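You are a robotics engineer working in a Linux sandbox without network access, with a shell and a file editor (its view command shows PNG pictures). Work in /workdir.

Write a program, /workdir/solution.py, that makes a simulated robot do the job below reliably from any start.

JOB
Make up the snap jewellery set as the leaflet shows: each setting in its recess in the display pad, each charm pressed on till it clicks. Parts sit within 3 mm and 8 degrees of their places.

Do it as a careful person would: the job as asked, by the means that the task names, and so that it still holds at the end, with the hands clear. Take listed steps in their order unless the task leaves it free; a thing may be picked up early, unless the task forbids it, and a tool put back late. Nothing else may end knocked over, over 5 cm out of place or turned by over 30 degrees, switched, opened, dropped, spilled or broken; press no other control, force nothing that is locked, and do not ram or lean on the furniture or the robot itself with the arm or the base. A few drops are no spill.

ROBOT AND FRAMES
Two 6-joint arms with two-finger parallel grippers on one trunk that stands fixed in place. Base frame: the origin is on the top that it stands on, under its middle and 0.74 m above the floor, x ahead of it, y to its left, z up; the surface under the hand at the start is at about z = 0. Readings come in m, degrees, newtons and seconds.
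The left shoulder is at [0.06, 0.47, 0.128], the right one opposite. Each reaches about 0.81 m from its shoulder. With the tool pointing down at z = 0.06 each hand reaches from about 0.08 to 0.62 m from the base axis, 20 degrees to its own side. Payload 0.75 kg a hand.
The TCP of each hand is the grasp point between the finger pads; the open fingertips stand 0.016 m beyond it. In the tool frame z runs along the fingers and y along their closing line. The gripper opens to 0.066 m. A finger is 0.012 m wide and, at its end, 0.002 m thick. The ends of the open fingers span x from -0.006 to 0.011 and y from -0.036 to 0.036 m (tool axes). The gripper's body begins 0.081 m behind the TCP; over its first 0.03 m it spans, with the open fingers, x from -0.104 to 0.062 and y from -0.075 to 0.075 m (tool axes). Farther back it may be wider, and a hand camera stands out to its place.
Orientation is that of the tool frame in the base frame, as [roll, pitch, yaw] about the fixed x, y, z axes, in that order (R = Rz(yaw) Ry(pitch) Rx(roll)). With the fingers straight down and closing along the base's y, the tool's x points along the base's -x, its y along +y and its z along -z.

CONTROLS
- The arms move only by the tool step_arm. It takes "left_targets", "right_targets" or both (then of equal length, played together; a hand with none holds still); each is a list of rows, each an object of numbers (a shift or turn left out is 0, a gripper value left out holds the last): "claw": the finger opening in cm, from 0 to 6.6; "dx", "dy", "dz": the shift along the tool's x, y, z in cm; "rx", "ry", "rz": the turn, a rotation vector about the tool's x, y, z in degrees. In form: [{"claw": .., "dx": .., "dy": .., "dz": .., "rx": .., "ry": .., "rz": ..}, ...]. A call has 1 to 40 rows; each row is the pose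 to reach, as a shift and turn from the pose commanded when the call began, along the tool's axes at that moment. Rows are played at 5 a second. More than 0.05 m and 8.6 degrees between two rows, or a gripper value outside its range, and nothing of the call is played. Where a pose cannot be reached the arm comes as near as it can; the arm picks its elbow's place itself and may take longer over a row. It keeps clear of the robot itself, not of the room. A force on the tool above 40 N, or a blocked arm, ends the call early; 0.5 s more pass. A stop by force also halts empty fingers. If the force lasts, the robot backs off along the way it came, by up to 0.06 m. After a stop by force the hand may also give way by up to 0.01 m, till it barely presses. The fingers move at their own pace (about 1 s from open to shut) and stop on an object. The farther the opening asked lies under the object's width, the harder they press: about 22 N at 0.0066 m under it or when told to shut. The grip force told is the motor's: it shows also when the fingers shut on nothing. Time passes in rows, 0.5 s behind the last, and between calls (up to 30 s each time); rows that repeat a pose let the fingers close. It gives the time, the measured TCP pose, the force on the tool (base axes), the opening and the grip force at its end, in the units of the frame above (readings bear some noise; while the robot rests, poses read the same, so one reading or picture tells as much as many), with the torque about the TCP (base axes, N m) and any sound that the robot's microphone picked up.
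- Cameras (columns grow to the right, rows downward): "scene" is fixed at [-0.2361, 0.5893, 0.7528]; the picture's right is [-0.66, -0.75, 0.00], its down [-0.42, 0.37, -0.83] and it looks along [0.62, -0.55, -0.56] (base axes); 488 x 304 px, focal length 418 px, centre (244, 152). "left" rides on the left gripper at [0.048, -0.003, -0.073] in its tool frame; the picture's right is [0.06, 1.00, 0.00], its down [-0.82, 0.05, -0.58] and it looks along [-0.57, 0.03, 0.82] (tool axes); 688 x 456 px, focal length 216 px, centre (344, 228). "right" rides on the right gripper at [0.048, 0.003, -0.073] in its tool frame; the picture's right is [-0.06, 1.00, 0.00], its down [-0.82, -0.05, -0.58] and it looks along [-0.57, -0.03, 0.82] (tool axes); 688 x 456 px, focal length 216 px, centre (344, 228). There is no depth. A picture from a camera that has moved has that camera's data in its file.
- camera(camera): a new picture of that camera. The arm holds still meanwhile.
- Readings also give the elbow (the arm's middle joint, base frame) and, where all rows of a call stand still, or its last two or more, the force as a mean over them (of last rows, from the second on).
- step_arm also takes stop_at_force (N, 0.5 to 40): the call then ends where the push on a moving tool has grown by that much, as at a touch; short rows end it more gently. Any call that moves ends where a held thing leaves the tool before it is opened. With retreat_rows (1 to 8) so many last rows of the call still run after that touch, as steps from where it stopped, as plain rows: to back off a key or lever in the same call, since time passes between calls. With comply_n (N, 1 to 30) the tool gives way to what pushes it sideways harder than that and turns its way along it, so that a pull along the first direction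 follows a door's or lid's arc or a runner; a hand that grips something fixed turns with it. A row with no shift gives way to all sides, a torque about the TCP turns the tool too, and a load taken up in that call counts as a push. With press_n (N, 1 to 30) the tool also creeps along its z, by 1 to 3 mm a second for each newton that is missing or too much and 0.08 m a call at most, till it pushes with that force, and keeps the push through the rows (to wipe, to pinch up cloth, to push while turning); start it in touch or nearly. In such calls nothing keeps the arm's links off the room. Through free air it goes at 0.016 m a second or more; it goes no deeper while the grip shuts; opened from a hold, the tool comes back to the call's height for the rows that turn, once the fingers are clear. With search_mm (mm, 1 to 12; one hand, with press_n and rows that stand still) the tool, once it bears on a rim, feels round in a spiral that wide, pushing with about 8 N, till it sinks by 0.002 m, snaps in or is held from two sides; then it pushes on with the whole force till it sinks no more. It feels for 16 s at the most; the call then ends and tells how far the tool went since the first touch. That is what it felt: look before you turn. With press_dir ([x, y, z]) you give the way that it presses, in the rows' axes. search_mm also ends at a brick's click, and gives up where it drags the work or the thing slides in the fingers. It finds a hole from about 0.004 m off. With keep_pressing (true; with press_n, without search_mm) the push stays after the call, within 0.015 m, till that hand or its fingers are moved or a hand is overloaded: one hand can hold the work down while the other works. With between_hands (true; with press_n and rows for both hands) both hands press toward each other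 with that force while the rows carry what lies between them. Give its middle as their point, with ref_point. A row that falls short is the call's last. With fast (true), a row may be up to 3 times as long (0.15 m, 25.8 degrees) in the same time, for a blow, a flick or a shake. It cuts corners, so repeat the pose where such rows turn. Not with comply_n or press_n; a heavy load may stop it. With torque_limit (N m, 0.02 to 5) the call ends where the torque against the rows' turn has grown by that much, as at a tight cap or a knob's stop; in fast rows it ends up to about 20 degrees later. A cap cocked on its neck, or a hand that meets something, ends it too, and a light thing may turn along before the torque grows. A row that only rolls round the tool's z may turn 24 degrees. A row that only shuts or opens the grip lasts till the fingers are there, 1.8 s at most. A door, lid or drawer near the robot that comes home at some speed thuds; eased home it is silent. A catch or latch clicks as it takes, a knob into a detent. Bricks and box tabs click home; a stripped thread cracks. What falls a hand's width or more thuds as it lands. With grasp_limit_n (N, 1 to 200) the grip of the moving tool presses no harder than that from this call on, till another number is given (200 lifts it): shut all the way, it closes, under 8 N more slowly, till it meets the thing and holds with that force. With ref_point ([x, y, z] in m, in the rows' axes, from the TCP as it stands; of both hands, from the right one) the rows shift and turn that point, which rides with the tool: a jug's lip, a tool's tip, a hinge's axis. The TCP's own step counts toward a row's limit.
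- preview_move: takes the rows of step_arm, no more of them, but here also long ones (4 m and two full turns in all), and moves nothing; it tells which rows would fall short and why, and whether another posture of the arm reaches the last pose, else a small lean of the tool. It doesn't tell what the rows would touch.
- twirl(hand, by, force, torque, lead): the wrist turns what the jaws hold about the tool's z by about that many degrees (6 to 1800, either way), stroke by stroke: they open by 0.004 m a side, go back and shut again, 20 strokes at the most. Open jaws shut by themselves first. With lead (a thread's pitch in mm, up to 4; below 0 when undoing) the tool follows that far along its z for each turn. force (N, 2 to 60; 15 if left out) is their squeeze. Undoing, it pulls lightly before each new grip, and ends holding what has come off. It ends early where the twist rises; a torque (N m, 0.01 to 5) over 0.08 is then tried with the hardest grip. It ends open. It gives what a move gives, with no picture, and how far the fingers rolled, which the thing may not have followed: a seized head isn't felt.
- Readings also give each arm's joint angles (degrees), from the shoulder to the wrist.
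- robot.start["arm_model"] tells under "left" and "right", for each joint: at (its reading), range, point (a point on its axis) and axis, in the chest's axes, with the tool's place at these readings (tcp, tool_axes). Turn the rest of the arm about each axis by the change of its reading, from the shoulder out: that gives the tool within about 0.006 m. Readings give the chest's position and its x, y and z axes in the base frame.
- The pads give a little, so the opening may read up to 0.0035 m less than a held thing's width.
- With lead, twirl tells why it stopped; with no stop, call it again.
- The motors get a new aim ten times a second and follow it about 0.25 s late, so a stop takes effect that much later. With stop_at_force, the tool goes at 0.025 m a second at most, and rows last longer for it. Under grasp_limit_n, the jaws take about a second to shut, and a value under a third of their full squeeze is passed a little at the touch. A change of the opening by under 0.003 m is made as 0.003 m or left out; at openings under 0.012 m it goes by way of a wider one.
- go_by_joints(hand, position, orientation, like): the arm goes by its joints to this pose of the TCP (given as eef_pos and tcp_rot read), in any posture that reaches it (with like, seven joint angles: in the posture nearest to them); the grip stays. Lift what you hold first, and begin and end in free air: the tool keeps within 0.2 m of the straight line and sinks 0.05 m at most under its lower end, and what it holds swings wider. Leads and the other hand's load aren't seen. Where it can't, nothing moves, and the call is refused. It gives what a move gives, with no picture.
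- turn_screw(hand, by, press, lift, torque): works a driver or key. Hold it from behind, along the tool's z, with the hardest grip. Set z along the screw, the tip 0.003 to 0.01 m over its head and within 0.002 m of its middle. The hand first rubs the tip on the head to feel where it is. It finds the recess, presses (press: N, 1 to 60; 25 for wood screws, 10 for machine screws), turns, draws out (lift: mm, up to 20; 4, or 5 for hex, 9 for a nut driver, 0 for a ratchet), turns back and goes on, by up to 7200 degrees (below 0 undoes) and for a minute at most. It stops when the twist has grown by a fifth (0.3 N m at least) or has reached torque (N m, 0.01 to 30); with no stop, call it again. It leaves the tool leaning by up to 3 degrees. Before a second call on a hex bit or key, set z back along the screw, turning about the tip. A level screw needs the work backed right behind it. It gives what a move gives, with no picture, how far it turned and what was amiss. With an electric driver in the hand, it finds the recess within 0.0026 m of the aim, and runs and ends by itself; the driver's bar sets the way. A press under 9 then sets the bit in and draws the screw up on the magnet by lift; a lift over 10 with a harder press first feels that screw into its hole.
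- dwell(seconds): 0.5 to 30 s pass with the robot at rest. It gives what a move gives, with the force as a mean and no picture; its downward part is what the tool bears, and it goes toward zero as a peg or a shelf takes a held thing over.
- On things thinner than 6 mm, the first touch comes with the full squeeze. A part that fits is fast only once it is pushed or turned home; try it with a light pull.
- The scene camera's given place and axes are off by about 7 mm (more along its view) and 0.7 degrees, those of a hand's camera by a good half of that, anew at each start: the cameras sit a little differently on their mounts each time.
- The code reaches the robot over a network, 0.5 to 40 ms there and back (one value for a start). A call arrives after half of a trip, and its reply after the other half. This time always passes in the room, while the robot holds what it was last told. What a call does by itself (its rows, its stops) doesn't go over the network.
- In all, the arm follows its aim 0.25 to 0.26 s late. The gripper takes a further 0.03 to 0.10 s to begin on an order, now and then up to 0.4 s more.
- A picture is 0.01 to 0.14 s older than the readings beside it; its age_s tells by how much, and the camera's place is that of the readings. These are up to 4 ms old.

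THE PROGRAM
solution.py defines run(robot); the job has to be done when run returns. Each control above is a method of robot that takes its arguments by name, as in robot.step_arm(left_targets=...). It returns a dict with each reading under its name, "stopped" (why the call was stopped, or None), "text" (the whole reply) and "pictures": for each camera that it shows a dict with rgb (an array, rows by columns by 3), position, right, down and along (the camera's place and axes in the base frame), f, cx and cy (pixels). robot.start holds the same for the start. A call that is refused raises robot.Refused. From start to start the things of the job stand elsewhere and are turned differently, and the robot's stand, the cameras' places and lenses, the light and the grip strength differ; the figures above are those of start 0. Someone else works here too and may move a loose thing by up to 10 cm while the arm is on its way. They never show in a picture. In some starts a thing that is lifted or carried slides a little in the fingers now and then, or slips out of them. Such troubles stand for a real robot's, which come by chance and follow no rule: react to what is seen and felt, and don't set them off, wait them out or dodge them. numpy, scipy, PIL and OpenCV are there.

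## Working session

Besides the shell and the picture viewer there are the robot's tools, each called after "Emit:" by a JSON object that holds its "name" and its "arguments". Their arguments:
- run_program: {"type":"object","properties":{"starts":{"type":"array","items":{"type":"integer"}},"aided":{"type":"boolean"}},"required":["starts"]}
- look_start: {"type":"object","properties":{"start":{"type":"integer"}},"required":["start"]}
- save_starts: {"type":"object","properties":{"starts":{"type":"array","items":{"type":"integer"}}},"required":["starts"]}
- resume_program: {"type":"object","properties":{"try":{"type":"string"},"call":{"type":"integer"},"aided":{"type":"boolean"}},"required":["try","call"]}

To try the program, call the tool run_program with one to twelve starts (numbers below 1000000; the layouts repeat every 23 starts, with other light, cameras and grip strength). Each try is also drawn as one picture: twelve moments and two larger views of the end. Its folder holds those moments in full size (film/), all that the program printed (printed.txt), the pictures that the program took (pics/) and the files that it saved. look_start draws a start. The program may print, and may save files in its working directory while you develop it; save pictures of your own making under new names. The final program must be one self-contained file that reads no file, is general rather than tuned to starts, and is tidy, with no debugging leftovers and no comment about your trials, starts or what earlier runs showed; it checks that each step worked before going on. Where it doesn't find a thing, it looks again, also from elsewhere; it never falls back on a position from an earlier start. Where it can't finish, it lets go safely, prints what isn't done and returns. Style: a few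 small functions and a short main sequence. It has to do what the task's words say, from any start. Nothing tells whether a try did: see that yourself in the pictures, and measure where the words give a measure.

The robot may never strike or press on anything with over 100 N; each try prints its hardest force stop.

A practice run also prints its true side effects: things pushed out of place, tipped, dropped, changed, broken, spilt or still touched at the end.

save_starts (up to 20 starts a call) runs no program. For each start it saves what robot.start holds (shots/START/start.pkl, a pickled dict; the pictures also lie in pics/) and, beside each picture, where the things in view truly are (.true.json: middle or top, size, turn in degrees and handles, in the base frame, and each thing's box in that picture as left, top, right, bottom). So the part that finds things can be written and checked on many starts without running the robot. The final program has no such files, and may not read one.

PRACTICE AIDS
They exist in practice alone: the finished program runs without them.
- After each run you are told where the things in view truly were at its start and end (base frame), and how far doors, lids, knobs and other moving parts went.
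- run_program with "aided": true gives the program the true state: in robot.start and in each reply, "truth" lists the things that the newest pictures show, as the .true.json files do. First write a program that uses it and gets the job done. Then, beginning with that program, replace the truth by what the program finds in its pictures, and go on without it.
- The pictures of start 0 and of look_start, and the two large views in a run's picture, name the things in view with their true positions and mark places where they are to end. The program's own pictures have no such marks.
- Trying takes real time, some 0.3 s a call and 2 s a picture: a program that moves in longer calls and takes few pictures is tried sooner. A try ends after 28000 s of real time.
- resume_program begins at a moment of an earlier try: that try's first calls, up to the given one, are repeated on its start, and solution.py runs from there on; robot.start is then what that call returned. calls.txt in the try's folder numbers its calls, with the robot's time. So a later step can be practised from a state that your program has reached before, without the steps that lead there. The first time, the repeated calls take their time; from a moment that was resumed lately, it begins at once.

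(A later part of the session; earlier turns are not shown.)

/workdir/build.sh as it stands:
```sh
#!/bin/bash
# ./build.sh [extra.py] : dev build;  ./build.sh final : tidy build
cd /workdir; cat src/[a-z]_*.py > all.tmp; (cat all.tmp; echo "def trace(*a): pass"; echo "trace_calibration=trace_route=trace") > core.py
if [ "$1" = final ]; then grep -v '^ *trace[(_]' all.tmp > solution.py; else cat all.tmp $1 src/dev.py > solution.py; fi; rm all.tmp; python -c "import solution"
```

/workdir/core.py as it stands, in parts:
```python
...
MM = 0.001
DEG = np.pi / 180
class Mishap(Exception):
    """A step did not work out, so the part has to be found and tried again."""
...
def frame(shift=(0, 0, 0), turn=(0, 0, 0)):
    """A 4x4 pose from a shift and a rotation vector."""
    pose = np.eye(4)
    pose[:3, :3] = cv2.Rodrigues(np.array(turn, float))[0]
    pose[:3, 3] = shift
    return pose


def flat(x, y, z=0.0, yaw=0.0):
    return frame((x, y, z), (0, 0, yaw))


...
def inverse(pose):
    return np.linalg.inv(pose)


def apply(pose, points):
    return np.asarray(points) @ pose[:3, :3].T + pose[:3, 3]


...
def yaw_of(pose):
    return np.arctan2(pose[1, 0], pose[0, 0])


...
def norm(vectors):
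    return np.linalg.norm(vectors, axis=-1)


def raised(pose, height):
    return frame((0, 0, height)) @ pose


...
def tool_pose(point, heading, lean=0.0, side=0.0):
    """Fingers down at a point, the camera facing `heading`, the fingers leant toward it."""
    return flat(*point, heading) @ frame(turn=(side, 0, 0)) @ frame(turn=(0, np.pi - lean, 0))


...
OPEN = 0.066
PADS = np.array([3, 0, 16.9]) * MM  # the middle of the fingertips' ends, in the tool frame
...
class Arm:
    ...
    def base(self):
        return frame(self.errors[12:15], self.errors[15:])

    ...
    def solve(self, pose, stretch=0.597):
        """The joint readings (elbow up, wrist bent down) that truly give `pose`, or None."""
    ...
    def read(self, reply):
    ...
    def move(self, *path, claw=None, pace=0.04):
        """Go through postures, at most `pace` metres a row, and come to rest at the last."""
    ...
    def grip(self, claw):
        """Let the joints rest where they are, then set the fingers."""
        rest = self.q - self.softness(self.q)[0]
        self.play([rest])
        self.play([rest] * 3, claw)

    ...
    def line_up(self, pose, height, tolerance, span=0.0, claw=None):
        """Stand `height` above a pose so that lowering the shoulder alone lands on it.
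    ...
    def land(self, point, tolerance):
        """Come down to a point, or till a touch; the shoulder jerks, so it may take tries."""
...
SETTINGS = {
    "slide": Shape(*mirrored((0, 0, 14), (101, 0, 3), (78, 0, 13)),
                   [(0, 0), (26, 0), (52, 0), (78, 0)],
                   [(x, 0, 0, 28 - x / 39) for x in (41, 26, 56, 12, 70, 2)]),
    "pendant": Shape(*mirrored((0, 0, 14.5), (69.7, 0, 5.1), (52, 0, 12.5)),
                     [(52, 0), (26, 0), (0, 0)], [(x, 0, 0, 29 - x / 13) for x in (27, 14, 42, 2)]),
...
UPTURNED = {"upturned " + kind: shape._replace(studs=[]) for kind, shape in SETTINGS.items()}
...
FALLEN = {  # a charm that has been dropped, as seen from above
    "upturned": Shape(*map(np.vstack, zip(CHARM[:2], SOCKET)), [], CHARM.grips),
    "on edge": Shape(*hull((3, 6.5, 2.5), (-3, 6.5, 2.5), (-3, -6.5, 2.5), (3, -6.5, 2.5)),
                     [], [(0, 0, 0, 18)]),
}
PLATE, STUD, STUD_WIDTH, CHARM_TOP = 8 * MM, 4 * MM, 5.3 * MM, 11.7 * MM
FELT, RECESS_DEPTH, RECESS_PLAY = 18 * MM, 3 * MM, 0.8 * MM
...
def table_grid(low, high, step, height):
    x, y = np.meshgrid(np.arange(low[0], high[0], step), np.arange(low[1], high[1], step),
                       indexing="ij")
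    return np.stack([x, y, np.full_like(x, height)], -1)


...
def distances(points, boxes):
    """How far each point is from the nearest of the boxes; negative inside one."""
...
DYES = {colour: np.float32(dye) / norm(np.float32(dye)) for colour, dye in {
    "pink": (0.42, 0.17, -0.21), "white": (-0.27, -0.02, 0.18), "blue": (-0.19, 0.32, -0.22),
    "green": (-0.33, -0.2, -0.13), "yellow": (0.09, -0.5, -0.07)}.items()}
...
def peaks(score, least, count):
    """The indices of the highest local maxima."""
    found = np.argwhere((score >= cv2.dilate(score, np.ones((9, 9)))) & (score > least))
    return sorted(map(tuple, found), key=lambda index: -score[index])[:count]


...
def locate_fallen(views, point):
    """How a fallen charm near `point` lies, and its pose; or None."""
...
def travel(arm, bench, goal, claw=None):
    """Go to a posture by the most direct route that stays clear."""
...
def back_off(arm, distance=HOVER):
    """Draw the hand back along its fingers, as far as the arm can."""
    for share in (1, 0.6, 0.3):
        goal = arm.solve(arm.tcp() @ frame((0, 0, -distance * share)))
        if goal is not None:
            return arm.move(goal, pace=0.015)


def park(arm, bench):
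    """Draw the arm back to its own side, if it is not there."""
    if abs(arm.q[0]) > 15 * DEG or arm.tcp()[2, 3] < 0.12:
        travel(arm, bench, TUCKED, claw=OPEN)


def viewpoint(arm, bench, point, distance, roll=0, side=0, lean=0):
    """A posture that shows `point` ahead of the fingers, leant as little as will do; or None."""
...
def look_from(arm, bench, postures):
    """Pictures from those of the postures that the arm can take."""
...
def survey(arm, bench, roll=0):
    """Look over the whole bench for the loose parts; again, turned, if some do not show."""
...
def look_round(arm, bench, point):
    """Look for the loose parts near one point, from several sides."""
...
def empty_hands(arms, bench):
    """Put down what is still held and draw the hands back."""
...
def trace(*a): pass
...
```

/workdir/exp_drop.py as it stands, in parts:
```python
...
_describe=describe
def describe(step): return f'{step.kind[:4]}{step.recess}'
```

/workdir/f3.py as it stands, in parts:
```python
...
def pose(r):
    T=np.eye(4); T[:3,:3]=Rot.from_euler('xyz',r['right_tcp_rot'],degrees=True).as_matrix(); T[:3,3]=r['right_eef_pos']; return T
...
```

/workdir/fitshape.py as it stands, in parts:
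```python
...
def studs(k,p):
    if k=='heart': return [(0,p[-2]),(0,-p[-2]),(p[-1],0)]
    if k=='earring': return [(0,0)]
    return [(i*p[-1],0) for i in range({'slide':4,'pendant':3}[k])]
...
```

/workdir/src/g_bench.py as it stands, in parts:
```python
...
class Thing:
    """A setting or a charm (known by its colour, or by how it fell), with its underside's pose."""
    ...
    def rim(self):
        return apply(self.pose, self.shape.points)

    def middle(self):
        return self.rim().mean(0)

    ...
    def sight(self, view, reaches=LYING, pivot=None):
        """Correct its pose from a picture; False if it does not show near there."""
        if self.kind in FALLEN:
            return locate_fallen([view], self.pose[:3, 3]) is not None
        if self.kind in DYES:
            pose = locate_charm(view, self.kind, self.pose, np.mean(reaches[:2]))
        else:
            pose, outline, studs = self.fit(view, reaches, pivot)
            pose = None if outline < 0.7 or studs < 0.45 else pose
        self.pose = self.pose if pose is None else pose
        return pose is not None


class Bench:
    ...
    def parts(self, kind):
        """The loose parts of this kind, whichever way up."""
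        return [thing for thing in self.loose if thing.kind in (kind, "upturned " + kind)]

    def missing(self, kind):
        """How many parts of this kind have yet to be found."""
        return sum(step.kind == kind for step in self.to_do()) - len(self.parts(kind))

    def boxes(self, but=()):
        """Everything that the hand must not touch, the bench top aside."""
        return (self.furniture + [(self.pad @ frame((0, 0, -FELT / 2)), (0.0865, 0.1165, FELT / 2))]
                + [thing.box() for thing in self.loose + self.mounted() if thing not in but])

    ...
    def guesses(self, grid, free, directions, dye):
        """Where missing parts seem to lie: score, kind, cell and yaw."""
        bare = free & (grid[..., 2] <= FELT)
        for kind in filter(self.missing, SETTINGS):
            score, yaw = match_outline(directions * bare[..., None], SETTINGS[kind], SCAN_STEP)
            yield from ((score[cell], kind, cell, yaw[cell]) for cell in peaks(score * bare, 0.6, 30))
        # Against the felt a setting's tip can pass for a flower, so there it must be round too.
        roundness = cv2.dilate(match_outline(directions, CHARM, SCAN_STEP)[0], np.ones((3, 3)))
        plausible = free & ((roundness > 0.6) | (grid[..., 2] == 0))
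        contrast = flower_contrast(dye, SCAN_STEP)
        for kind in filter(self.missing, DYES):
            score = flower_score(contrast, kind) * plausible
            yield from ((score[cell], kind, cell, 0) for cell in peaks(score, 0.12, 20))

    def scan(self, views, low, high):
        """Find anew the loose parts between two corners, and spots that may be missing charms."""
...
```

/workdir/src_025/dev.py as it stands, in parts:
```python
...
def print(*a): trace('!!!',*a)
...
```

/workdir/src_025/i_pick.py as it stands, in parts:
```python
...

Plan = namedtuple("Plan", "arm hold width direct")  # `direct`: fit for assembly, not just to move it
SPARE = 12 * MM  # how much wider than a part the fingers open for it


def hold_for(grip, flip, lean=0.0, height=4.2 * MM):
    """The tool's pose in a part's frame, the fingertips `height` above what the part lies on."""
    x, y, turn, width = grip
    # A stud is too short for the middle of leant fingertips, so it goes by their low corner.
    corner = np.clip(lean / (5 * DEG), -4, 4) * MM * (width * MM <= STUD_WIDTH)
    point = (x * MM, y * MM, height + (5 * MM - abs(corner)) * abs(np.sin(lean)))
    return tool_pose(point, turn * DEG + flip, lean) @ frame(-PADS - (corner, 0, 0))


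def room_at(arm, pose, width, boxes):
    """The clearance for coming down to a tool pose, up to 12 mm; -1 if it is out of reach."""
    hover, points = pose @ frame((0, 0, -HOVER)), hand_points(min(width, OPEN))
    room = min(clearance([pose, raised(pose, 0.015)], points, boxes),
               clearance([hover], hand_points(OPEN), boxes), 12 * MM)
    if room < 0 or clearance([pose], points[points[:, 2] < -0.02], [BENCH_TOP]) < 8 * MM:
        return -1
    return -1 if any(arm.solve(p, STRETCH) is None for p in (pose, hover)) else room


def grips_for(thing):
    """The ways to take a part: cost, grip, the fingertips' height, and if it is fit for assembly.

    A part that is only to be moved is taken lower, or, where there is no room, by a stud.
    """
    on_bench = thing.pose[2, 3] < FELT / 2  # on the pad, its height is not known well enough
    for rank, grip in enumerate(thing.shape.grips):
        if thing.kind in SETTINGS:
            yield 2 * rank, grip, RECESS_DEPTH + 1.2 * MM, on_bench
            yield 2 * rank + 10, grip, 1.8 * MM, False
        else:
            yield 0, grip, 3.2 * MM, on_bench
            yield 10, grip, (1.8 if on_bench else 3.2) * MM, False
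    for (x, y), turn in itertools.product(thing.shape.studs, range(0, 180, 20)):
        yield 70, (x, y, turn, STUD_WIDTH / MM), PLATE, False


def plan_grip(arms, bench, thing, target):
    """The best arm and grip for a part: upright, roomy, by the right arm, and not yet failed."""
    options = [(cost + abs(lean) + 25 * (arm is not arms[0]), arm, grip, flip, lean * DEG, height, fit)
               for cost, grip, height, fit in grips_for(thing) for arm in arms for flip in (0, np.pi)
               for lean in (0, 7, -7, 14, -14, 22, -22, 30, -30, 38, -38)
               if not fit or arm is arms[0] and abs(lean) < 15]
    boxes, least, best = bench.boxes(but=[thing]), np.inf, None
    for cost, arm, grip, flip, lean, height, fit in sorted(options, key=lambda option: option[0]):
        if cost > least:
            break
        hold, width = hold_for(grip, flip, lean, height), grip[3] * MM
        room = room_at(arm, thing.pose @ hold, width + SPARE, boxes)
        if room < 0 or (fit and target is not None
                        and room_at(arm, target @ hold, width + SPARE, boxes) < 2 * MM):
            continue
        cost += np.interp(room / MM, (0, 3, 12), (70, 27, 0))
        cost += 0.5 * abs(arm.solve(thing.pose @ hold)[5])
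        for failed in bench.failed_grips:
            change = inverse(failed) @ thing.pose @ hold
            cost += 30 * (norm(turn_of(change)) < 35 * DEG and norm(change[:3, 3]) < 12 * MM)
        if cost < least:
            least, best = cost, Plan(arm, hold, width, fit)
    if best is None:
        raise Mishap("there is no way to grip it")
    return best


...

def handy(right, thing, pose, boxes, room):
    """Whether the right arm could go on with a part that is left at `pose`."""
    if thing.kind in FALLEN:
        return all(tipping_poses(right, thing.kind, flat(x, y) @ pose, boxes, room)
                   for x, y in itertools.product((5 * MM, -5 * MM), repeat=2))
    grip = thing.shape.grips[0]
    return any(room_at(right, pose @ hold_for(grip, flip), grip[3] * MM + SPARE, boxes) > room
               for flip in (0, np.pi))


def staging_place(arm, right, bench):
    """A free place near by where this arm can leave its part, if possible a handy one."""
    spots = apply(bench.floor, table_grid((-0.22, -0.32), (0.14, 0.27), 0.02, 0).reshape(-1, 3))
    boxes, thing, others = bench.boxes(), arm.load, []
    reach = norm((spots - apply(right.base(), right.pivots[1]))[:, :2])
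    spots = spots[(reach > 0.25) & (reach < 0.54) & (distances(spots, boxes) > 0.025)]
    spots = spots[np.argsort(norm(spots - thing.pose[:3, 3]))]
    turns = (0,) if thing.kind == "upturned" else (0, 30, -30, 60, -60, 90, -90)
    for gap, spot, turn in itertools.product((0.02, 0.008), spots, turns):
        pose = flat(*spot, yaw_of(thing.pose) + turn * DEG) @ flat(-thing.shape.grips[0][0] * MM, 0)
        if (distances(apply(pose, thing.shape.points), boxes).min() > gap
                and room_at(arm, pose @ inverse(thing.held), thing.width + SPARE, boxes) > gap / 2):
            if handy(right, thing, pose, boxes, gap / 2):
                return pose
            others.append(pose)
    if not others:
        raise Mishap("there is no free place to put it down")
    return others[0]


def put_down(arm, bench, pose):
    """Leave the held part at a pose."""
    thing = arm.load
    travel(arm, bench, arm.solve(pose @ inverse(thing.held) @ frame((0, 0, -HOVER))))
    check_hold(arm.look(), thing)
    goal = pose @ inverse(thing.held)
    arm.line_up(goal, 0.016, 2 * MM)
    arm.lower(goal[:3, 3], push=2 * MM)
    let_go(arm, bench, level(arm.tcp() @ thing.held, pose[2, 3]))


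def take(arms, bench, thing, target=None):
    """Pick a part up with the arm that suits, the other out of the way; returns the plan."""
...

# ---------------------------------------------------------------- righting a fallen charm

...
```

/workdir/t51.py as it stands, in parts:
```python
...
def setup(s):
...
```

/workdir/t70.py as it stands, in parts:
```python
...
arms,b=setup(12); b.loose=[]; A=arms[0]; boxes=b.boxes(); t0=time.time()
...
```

```bash
cd /workdir && python - <<'E'
def sub(f,a,b):
    s=open(f).read(); assert s.count(a)==1,(f,a); open(f,'w').write(s.replace(a,b))
sub('src/g_bench.py','peaks(score * bare, 0.6, 30)','peaks(score * bare, 0.62, 30)')
s=open('src/i_pick.py').read()
a=s.index('# ---------------------------------------------------------------- righting a fallen charm')
s=s[:a]+'''# ---------------------------------------------------------------- righting a fallen part

# How the hand leans as it takes a fallen part and as it leaves it (degrees), each with the place
# of the fingertips (mm ahead and up). A charm gets a quarter turn; a setting is stood on its
# point, past the vertical, so that it topples onto its back.
TIPPING = {"upturned": ((42, 0, 6), (-42, 0, 11.5)), "on edge": ((33, 2, 6.8), (-33, 0, 7.5)),
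           **{kind: ((40, 0, 5.5), (-64, 5, shape.points[:, 0].max() / MM + 3))
              for kind, shape in UPTURNED.items()}}


def tipping_opening(thing):
    return np.ptp(thing.shape.points[:, 1]) + 18 * MM


def tipping_poses(arm, thing, pose, boxes, room):
    """The tool's poses that tip a part along its x (a round one any way); None without room."""
    first, last = TIPPING[thing.kind]
    way = [first, *((lean, 0, last[2] + 20) for lean in np.linspace(first[0], last[0], 5)), last]
    options = []
    for turn, flip in itertools.product(range(0, 360 if thing.kind == "upturned" else 1, 20), (0, 1)):
        poses = [pose @ flat(0, 0, 0, turn * DEG) @ flat(ahead * MM, 0, height * MM)
                 @ tool_pose((0, 0, 0), flip * np.pi, ((-1) ** flip * lean + 2) * DEG) @ frame(-PADS)
                 for lean, ahead, height in way]
        if all(room_at(arm, p, tipping_opening(thing), boxes) > room for p in poses):
            strain = np.abs([arm.solve(p)[[2, 3, 5]] for p in poses]) / np.radians((138, 65, 160))
            options.append((strain.max(), poses))
    strain, poses = min(options, key=lambda option: option[0], default=(1, None))
    return poses if strain < 1 and pose[2, 3] < FELT / 2 else None


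def tip_over(arm, bench, poses, opening):
    """Take a part with the hand leant far back, and leave it with the hand leant far forward."""
    first, *turning, last = poses
    travel(arm, bench, arm.solve(raised(first, 0.04)), claw=OPEN)
    arm.line_up(first, 0.016, 1.2 * MM, claw=opening)
    arm.land(first[:3, 3], 1.3 * MM)
    arm.grip(0)
    trace("   tipping", arm.width)
    if arm.width < 8 * MM:
        raise Mishap("the fingers did not close on the fallen part")
    arm.move(*map(arm.solve, turning), pace=0.015)
    arm.line_up(last, 0.016, 2 * MM)
    arm.land(last[:3, 3], 2 * MM)
    arm.grip(opening)
    back_off(arm)


def tip_or_move(arms, bench, thing):
    """Tip a fallen part over, or else move it to where there is room; returns its heading then."""
    bench.trouble_spot = thing.middle()
    poses = tipping_poses(arms[0], thing, thing.pose, bench.boxes(but=[thing]), 3 * MM)
    trace("!!! fallen", thing.kind, thing.pose[:3, 3].round(3), round(yaw_of(thing.pose) / DEG), poses is not None)
    if poses is None:
        arm = take(arms, bench, thing).arm
        put_down(arm, bench, staging_place(arm, arms[0], bench))
        park(arms[1], bench)
    else:
        tip_over(arms[0], bench, poses, tipping_opening(thing))
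    bench.loose.remove(thing)
    return yaw_of(thing.pose) if poses is None else np.arctan2(*(poses[0] - poses[-1])[1::-1, 2])


def examine(arms, bench, spot):
    """Look closely at an odd spot; if a fallen charm lies there, tip it till it is upright."""
    right, heading = arms[0], 0.0
    bench.examined.append(spot)
    for _ in range(7):
        views = look_from(right, bench, [viewpoint(right, bench, spot, 0.08, r) for r in (0, 50)])
        if views:
            bench.scan(views, spot[:2] - 0.02, spot[:2] + 0.02)
        near = [odd for odd in bench.odd_spots if norm(odd - spot) < 0.04]
        found = locate_fallen(views, near[0]) if views and near else None
        if found is None:
            return
        charm = Thing(*found)
        if np.cos(yaw_of(charm.pose) - heading) < 0:  # keep turning it the same way round
            charm.pose = charm.pose @ flat(0, 0, 0, np.pi)
        bench.loose.append(charm)
        heading = tip_or_move(arms, bench, charm)
        spot = charm.pose[:3, 3]


def turn_up(arms, bench, kind):
    """Turn the settings of this kind that lie on their studs right side up."""
    for _ in range(5):
        upturned = [thing for thing in bench.parts(kind) if thing.kind in UPTURNED]
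        if not upturned:
            return
        tip_or_move(arms, bench, upturned[0])
        look_round(arms[0], bench, upturned[0].middle())


def search(arms, bench, kind, roll, anew):
    """Make sure of an upright loose part of this kind: near by first, then over the whole bench."""
    park(arms[1], bench)
    for everywhere in (False, True):
        if everywhere and (anew or not bench.parts(kind)):
            survey(arms[0], bench, roll)
        turn_up(arms, bench, kind)
        spots, bench.odd_spots = bench.odd_spots, []
        for spot in spots:
            if kind in DYES and bench.missing(kind):
                examine(arms, bench, spot)
        bench.odd_spots = []
'''
s=s.replace('''    if thing.kind in FALLEN:
        return all(tipping_poses(right, thing.kind, flat(x, y) @ pose, boxes, room)''','''    if thing.kind in TIPPING:
        return all(tipping_poses(right, thing, flat(x, y) @ pose, boxes, room)''')
open('src/i_pick.py','w').write(s)
E
./build.sh; cat t70.py | head -30
```

```text
from t51 import *
arms,b=setup(12); b.loose=[]; A=arms[0]; boxes=b.boxes(); t0=time.time()
for x in np.arange(0.5,0.1,-0.04):
    o=''
    for y in np.arange(0.06,-0.6,-0.04):
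        P=flat(x,y)
        if distances(P[:3,3],boxes)<0.012: o+='  # '; continue
        p=tipping_poses(A,'upturned',P,boxes,3*MM)
        n=sum(tipping_poses(A,'on edge',P@flat(0,0,0,a*DEG),boxes,3*MM) is not None for a in range(0,360,45))
        o+=f" {'U' if p else '.'}{n} "
    print(f'{x:.2f}',o,flush=True)
print(time.time()-t0)
```

```bash
cd /workdir && python - <<'E'
def sub(f,a,b):
    s=open(f).read(); assert s.count(a)==1,(f,a); open(f,'w').write(s.replace(a,b))
sub('src/i_pick.py','''    """Turn the settings of this kind that lie on their studs right side up."""
    for _ in range(5):''','''    """Turn over the settings of this kind that, at a second look too, lie on their studs."""
    for looks in range(6):''')
sub('src/i_pick.py','''        tip_or_move(arms, bench, upturned[0])
''','''        if looks:
            tip_or_move(arms, bench, upturned[0])
''')
E
./build.sh; cat t51.py | head -40; cat > t80.py <<'E'
from t51 import *
arms,b=setup(int(sys.argv[1])); b.loose=[]; A=arms[0]; boxes=b.boxes(); t0=time.time()
for x in np.arange(0.46,0.1,-0.06):
    o=''
    for y in np.arange(0.06,-0.6,-0.06):
        P=flat(x,y)
        if distances(P[:3,3],boxes)<0.012: o+='  ## '; continue
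        o+=' '
        for k in UPTURNED:
            th=Thing(k,P); o+=str(sum(tipping_poses(A,th,P@flat(0,0,0,a*DEG),boxes,3*MM) is not None for a in range(0,360,40)))
    print(f'{x:.2f}',o,flush=True)
print(time.time()-t0)
E
timeout 500 python t80.py 12
```

```text
from dev import *
import json,glob,sys
PAD={4:(0.275,-0.188),8:(0.275,-0.238),11:(0.325,-0.238)}
LEAF={3:(0.493,-0.083,3.4),14:(0.565,-0.252,0.7),12:(0.543,-0.206,3.4)}
def setup(s):
    r=Fake(); r.start=pickle.load(open(f'shots/{s}/start.pkl','rb')); arms=Arm(r,'right'),Arm(r,'left')
    T={}
    for f in glob.glob(f'shots/{s}/pics/*.true.json'):
        for t in json.load(open(f))['things']: T[(t['name'],tuple(t['centre']))]=t
    b=Bench(flat(*PAD.get(s,(0.375,-0.188)),FELT),arms)
    l=LEAF.get(s); b.furniture[0]=((flat(l[0],l[1],0,l[2]*DEG) if l else b.floor@flat(0.16,0))@BOARD[0],BOARD[1])
    for t in T.values():
        k=KIND.get(t['name']) or ('snap charm' in t['name'] and t['name'].split()[0])
        if k: b.loose.append(Thing(k,level(part_pose(t,np.eye(4)),0)))
    return arms,b
if __name__=='__main__':
  for s in map(int,sys.argv[1:]):
    arms,b=setup(s); out=[]; t0=time.time()
    for step in STEPS:
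        rec=LEAFLET[step.recess]; target=None if step.stud else b.pad@rec.place
        things=[t for t in b.loose if t.kind==step.kind]
        if not things: continue
        th=min(things,key=lambda t:norm((t.pose-b.pad)[:2,3])); o=''
        try:
            for i in range(4):
                p=plan_grip(arms,b,th,target); room=room_at(p.arm,th.pose@p.hold,p.width+SPARE,b.boxes(but=[th]))
                if not p.direct or room<0.005: o+=f"{p.arm.side[0]}{round(np.arccos(-p.hold[2,2])/DEG)}{'S' if p.width<0.01 else ''}{'D' if p.direct else ''}/{room/MM:.0f} "
                if p.direct: break
                b.loose.remove(th); th.held,th.width=inverse(p.hold),p.width; p.arm.load=th; th.pose=staging_place(p.arm,arms[0],b); p.arm.load=None; b.loose.append(th)
        except Mishap as e: o+='!!!'+str(e)
        if o: out.append(f'{step.kind}:{o}')
        if th in b.loose: b.loose.remove(th)
        th.pose=b.pad@raised(rec.place,-RECESS_DEPTH)@(flat(step.stud[0]*MM,step.stud[1]*MM,PLATE) if step.stud else np.eye(4)); b.done[step]=th
    print(s,round(time.time()-t0),' '.join(out),flush=True)
0.46  0000 0000  ##   ##   ##   ##   ##  2210 2111 0000 0000
0.40  0000 0000  ##   ##   ##   ##   ##  2320 2210 0000 0000
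0.34  0000 0000  ##   ##   ##   ##   ##  2210 2221 0000 0000
0.28  0000 0000 1110  ##   ##   ##   ##  2211 0000 0000 0000
0.22  0000 0000 1100 0110 2420 2210 0000 0000 0000 0000 0000
0.16  0000 0000 0000 1111 2211 2200 0000 0000  ##   ##  0000
127.68546915054321
```

```bash
cd /workdir && cp src_025/i_pick.py src/i_pick.py && python - <<'E'
def sub(f,a,b):
    s=open(f).read(); assert s.count(a)==1,(f,a); open(f,'w').write(s.replace(a,b))
f='src/i_pick.py'
sub(f,'''Plan = namedtuple("Plan", "arm hold width direct")  # `direct`: fit for assembly, not just to move it
SPARE = 12 * MM  # how much wider than a part the fingers open for it
''','''Plan = namedtuple("Plan", "arm hold width direct")  # `direct`: fit to work with, not just to move it
SPARE = 12 * MM  # how much wider than a part the fingers open for it
# How the hand may stand to a grip: turned half round or not, and leant by so many degrees.
STANCES = [(flip, lean) for lean in (0, 7, -7, 14, -14, 22, -22, 30, -30, 38, -38) for flip in (0, 1)]
NEAR_UPRIGHT = STANCES[:10]
FAR_BACK = [(0, 54), (1, -40)]
''')
s=open(f).read()
a=s.index('def hold_for('); b=s.index('def room_at(')
s=s[:a]+'''def hold_for(grip, stance, height):
    """The tool's pose in a part's frame, the fingertips `height` above what the part lies on."""
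    (x, y, turn, width), (flip, lean) = grip, stance
    # A stud is too short for the middle of leant fingertips, so it goes by their low corner.
    corner = np.clip(lean / 5, -4, 4) * MM * (width * MM <= STUD_WIDTH)
    point = (x * MM, y * MM, height + (5 * MM - abs(corner)) * abs(np.sin(lean * DEG)))
    return tool_pose(point, turn * DEG + flip * np.pi, lean * DEG) @ frame(-PADS - (corner, 0, 0))


'''+s[b:]
a=s.index('def grips_for('); b=s.index('        room = room_at(arm, thing.pose @ hold, width + SPARE, boxes)')
s=s[:a]+'''def grips_for(thing):
    """The ways to take a part: cost, grip, stances, the fingertips' height, and if it is direct.

    A part that is only to be moved is taken lower, or, where there is no room, by a stud.
    """
    on_bench = thing.pose[2, 3] < FELT / 2  # on the pad, its height is not known well enough
    if thing.kind in UPTURNED:
        yield -90, (0, 0, 0, np.ptp(thing.shape.points[:, 1]) / MM), FAR_BACK, 2 * MM, on_bench
    for rank, grip in enumerate(thing.shape.grips):
        if thing.kind in SETTINGS:
            yield 2 * rank, grip, NEAR_UPRIGHT, RECESS_DEPTH + 1.2 * MM, on_bench
            yield 2 * rank + 10, grip, STANCES, 1.8 * MM, False
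        else:
            yield 0, grip, NEAR_UPRIGHT, 3.2 * MM, on_bench and thing.kind in DYES
            yield 10, grip, STANCES, (1.8 if on_bench else 3.2) * MM, False
    for (x, y), turn in itertools.product(thing.shape.studs, range(0, 180, 20)):
        yield 70, (x, y, turn, STUD_WIDTH / MM), STANCES, PLATE, False


def plan_grip(arms, bench, thing, target):
    """The best arm and grip for a part: upright, roomy, by the right arm, and not yet failed."""
    options = [(cost + abs(stance[1]) + 25 * (arm is not arms[0]), arm, grip, stance, height, fit)
               for cost, grip, stances, height, fit in grips_for(thing)
               for arm in (arms[:1] if fit else arms) for stance in stances]
    boxes, least, best = bench.boxes(but=[thing]), np.inf, None
    for cost, arm, grip, stance, height, fit in sorted(options, key=lambda option: option[0]):
        if cost > least:
            break
        hold, width = hold_for(grip, stance, height), grip[3] * MM
'''+s[b:]
a=s.index('def handy('); b=s.index('def put_down(')
s=s[:a]+'''def handy(right, thing, pose, boxes, room):
    """Whether the right arm could go on with a part that is left at `pose`."""
    if thing.kind in FALLEN:
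        return all(tipping_poses(right, thing.kind, flat(x, y) @ pose, boxes, room)
                   for x, y in itertools.product((5 * MM, -5 * MM), repeat=2))
    _, grip, stances, height, _ = next(grips_for(thing))
    return any(room_at(right, pose @ hold_for(grip, stance, height), grip[3] * MM + SPARE, boxes) > room
               for stance in stances[:2])


def staging_place(arm, right, bench, attitude=frame()):
    """A free place near by, if possible a handy one, to leave the held part in this attitude."""
    spots = apply(bench.floor, table_grid((-0.22, -0.32), (0.14, 0.27), 0.02, 0).reshape(-1, 3))
    boxes, thing, others = bench.boxes(), arm.load, []
    reach = norm((spots - apply(right.base(), right.pivots[1]))[:, :2])
    spots = spots[(reach > 0.25) & (reach < 0.54) & (distances(spots, boxes) > 0.025)]
    spots = spots[np.argsort(norm(spots - thing.pose[:3, 3]))]
    turns = (0,) if thing.kind == "upturned" else sorted(range(-150, 181, 30), key=abs)
    for gap, spot, turn in itertools.product((0.02, 0.008), spots, turns):
        pose = flat(*spot, yaw_of(thing.pose) + turn * DEG) @ flat(-thing.shape.grips[0][0] * MM, 0)
        tool = pose @ attitude @ inverse(thing.held)
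        if (distances(apply(pose, thing.shape.points), boxes).min() > gap
                and room_at(arm, tool, thing.width + SPARE, boxes) > gap / 2):
            if handy(right, thing, pose, boxes, gap / 2):
                return pose @ attitude
            others.append(pose @ attitude)
    if not others:
        raise Mishap("there is no free place to put it down")
    return others[0]


'''+s[b:]
s=s.replace('righting a fallen charm','righting a fallen part')
a=s.index('def search(')
s=s[:a]+'''def on_its_point(shape):
    """An upturned setting stood past the vertical, in the frame in which it lies once toppled."""
    point = np.array([shape.points[:, 0].max(), 0, 0])
    return (flat(*point, np.pi) @ frame((0, 0, 1.5 * MM), (0, 104 * DEG, 0))
            @ frame(-point - (0, 0, PLATE)))


def turn_up(arms, bench, kind):
    """Turn over the settings of this kind that, at a second look too, lie on their studs."""
    for looks in range(6):
        thing = next((thing for thing in bench.parts(kind) if thing.kind in UPTURNED), None)
        if thing is None:
            return
        if looks:
            trace("!!! upturned", kind, thing.pose[:3, 3].round(3), round(yaw_of(thing.pose) / DEG))
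            arm, _, _, direct = take(arms, bench, thing)
            if direct:
                thing.kind = kind
            attitude = on_its_point(thing.shape) if direct else frame()
            put_down(arm, bench, staging_place(arm, arms[0], bench, attitude))
            park(arms[1], bench)
        look_round(arms[0], bench, thing.middle() * (1, 1, 0))


def search(arms, bench, kind, roll, anew):
    """Make sure of an upright loose part of this kind: near by first, then over the whole bench."""
    park(arms[1], bench)
    for everywhere in (False, True):
        if everywhere and (anew or not bench.parts(kind)):
            survey(arms[0], bench, roll)
        turn_up(arms, bench, kind)
        spots, bench.odd_spots = bench.odd_spots, []
        for spot in spots:
            if kind in DYES and bench.missing(kind):
                examine(arms, bench, spot)
        bench.odd_spots = []
'''
open(f,'w').write(s)
sub('src/g_bench.py','''        if self.kind in FALLEN:
            return locate_fallen([view], self.pose[:3, 3]) is not None
''','''        if self.kind in FALLEN or not (self.shape.studs or self.kind in DYES):
            return True
''')
E
grep -n "hold_for" src/*.py t51.py
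```

```text
src/i_pick.py:11:def hold_for(grip, stance, height):
src/i_pick.py:58:        hold, width = hold_for(grip, stance, height), grip[3] * MM
src/i_pick.py:127:    return any(room_at(right, pose @ hold_for(grip, stance, height), grip[3] * MM + SPARE, boxes) > room
```

```bash
cd /workdir && python - <<'E'
def sub(f,a,b):
    s=open(f).read(); assert s.count(a)==1,(f,a); open(f,'w').write(s.replace(a,b))
sub('src/g_bench.py','''        if self.kind in FALLEN or not (self.shape.studs or self.kind in DYES):
            return True
''','''        if self.kind in FALLEN:
            return locate_fallen([view], self.pose[:3, 3]) is not None
        if self.kind in UPTURNED:  # it may lie at a slant, which one picture would take for a shift
            return True
''')
sub('src/i_pick.py','''            if direct:
                thing.kind = kind
''','')
sub('src/i_pick.py','thing.middle() * (1, 1, 0)','thing.middle()')
E
./build.sh; cat > t80.py <<'E'
from t51 import *
arms,b=setup(int(sys.argv[1])); A=arms[0]; rng=np.random.default_rng(int(sys.argv[1])); all_=list(b.loose)
for k in ['slide','pendant','heart','earring']*2:
    b.loose=[t for t in all_ if t.kind!=k]; t0=time.time()
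    while True:
        th=Thing('upturned '+k,flat(rng.uniform(.15,.48),rng.uniform(-.4,.08),0,rng.uniform(0,6.28)))
        if distances(th.rim(),b.boxes()).min()>0.005: break
    b.loose.append(th); o=f'{k} {th.pose[:2,3].round(2)} {yaw_of(th.pose)/DEG:.0f}: '
    try:
        for i in range(4):
            p=plan_grip(arms,b,th,None); b.loose.remove(th); th.held,th.width=inverse(p.hold),p.width; p.arm.load=th
            th.pose=staging_place(p.arm,A,b,on_its_point(th.shape) if p.direct else frame()); p.arm.load=None; b.loose.append(th)
            T=th.pose@p.hold
            o+=f"{p.arm.side[0]}{round(np.arccos(-p.hold[2,2])/DEG)}{'D' if p.direct else ''} -> {th.pose[:3,3].round(2)} lean {np.arccos(-T[2,2])/DEG:.0f} q{(p.arm.solve(T)/DEG).round()} "
            if p.direct: break
    except Mishap as e: o+='!!!'+str(e)
    print(o,round(time.time()-t0),flush=True)
E
timeout 280 python t80.py 12 | sed 's/  */ /g'; timeout 280 python t80.py 4 | sed 's/  */ /g'
```

```text
slide [ 0.37 -0.34] -37: r0 -> [ 0.43 -0.39 0. ] lean 0 q[ 21. 9. 122. -0. 49. -121.] r40D -> [ 0.36 -0.34 0.1 ] lean 64 q[ 1. 30. 92. 37. 111. -145.] 5
pendant [ 0.43 -0.4 ] -165: r0 -> [ 0.45 -0.43 0. ] lean 0 q[ 6. 19. 107. 0. 55. 51.] r40D -> [ 0.45 -0.46 0.08] lean 64 q[ 24. 37. 86. -46. 104. 138.] 1
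heart [ 0.19 -0.28] 150: r40D -> [ 0.18 -0.22 0.04] lean 64 q[ 20. 10. 146. 70. 70. -155.] 0
earring [0.17 0.05] -126: r0 -> [0.18 0.05 0. ] lean 0 q[77. 43. 64. 0. 73. 94.] r40D -> [0.15 0.07 0.03] lean 64 q[ 59. 44. 83. 71. 71. -122.] 1
slide [0.16 0.05] 49: r0 -> [0.19 0.02 0. ] lean 0 q[ 79. 41. 68. -0. 71. -60.] r40D -> [0.14 0.08 0.1 ] lean 64 q[ 61. 34. 85. 72. 67. -112.] 1
pendant [ 0.18 -0.21] -85: r0 -> [ 0.16 -0.21 0. ] lean 0 q[ 67. 0. 134. -0. 46. -57.] r40D -> [ 0.19 -0.22 0.08] lean 64 q[ 99. 16. 123. -48. 90. 147.] 1
heart [0.18 0.02] -110: r0 -> [0.18 0.01 0. ] lean 0 q[ 76. 34. 81. 0. 66. 125.] r54D -> [0.15 0.04 0.04] lean 50 q[ 61. 28. 101. 65. 52. 68.] 1
earring [0.21 0.05] 52: r40D -> [0.17 0.07 0.03] lean 64 q[ 57. 45. 81. 71. 72. -121.] 0
slide [0.16 0.04] -167: r0 -> [0.15 0.04 0. ] lean 0 q[79. 39. 70. 0. 70. 96.] r54D -> [0.07 0.06 0.1 ] lean 50 q[70. 38. 70. 51. 81. 74.] 2
pendant [ 0.32 -0.37] -108: r0 -> [ 0.34 -0.44 0. ] lean 0 q[ 11. -5. 141. -0. 45. -151.] r40D -> [ 0.28 -0.42 0.08] lean 64 q[ -1. 26. 106. 16. 110. -167.] 1
heart [0.29 0.04] -68: r0 -> [0.29 0.01 0. ] lean 0 q[ 64. 42. 65. -0. 73. -105.] r40D -> [ 0.35 -0.01 0.04] lean 64 q[ 79. 42. 82. -70. 73. 121.] 1
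earring [ 0.4 -0.37] -76: r0 -> [ 0.39 -0.43 0. ] lean 0 q[ 7. 10. 120. 0. 50. 33.] r54D -> [ 0.39 -0.47 0.03] lean 50 q[ 31. 6. 142. -76. 50. -41.] 1
slide [0.42 0.07] -106: r7 -> [ 0.07 -0.08 0. ] lean 7 q[ 81. 29. 89. 5. 68. -145.] r40D -> [0.07 0.06 0.1 ] lean 64 q[ 67. 41. 71. 63. 86. -113.] 7
pendant [0.37 0.08] 176: l0 -> [0.22 0.02 0. ] lean 0 q[71. 32. 83. 0. 64. 37.] r54D -> [0.24 0.06 0.08] lean 50 q[ 79. 20. 107. -73. 18. -93.] 4
heart [ 0.31 -0.02] 134: r0 -> [ 0.31 -0.01 0. ] lean 0 q[ 61. 40. 69. 0. 71. 110.] r40D -> [ 0.35 -0.02 0.04] lean 64 q[ 79. 46. 74. -65. 82. 120.] 1
earring [ 0.38 -0.25] -59: r30 -> [ 0.31 -0.43 0. ] lean 30 q[ 32. -7. 150. -50. 38. 112.] r40D -> [ 0.29 -0.42 0.03] lean 64 q[ -6. 32. 107. 21. 102. -165.] 3
```

```bash
cd /workdir && cat > exp_flip2.py <<'E'

_carry_out=carry_out; FLIPPED=set()
class Stop(Mishap): pass
def carry_out(arms,bench,step):
    if step.stud: raise Stop('stop')
    if step.kind not in FLIPPED:
        FLIPPED.add(step.kind)
        try:
            for _ in range(3):
                thing=bench.parts(step.kind)[0]; thing.kind='upturned '+step.kind; thing.shape=UPTURNED[thing.kind]
                arm,_,_,direct=take(arms,bench,thing)
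                put_down(arm,bench,staging_place(arm,arms[0],bench,on_its_point(thing.shape) if direct else frame())); park(arms[1],bench)
                if direct: break
            print('flipped',step.kind)
        except (Mishap,arms[0].robot.Refused) as e:
            print('flip failed',e); empty_hands(arms,bench)
        look_round(arms[0],bench,thing.middle())
    _carry_out(arms,bench,step)
def describe(step): return f'{step.kind[:4]}{step.recess}' if not step.stud else ''
E
./build.sh exp_flip2.py
```

```text
(no output)
```

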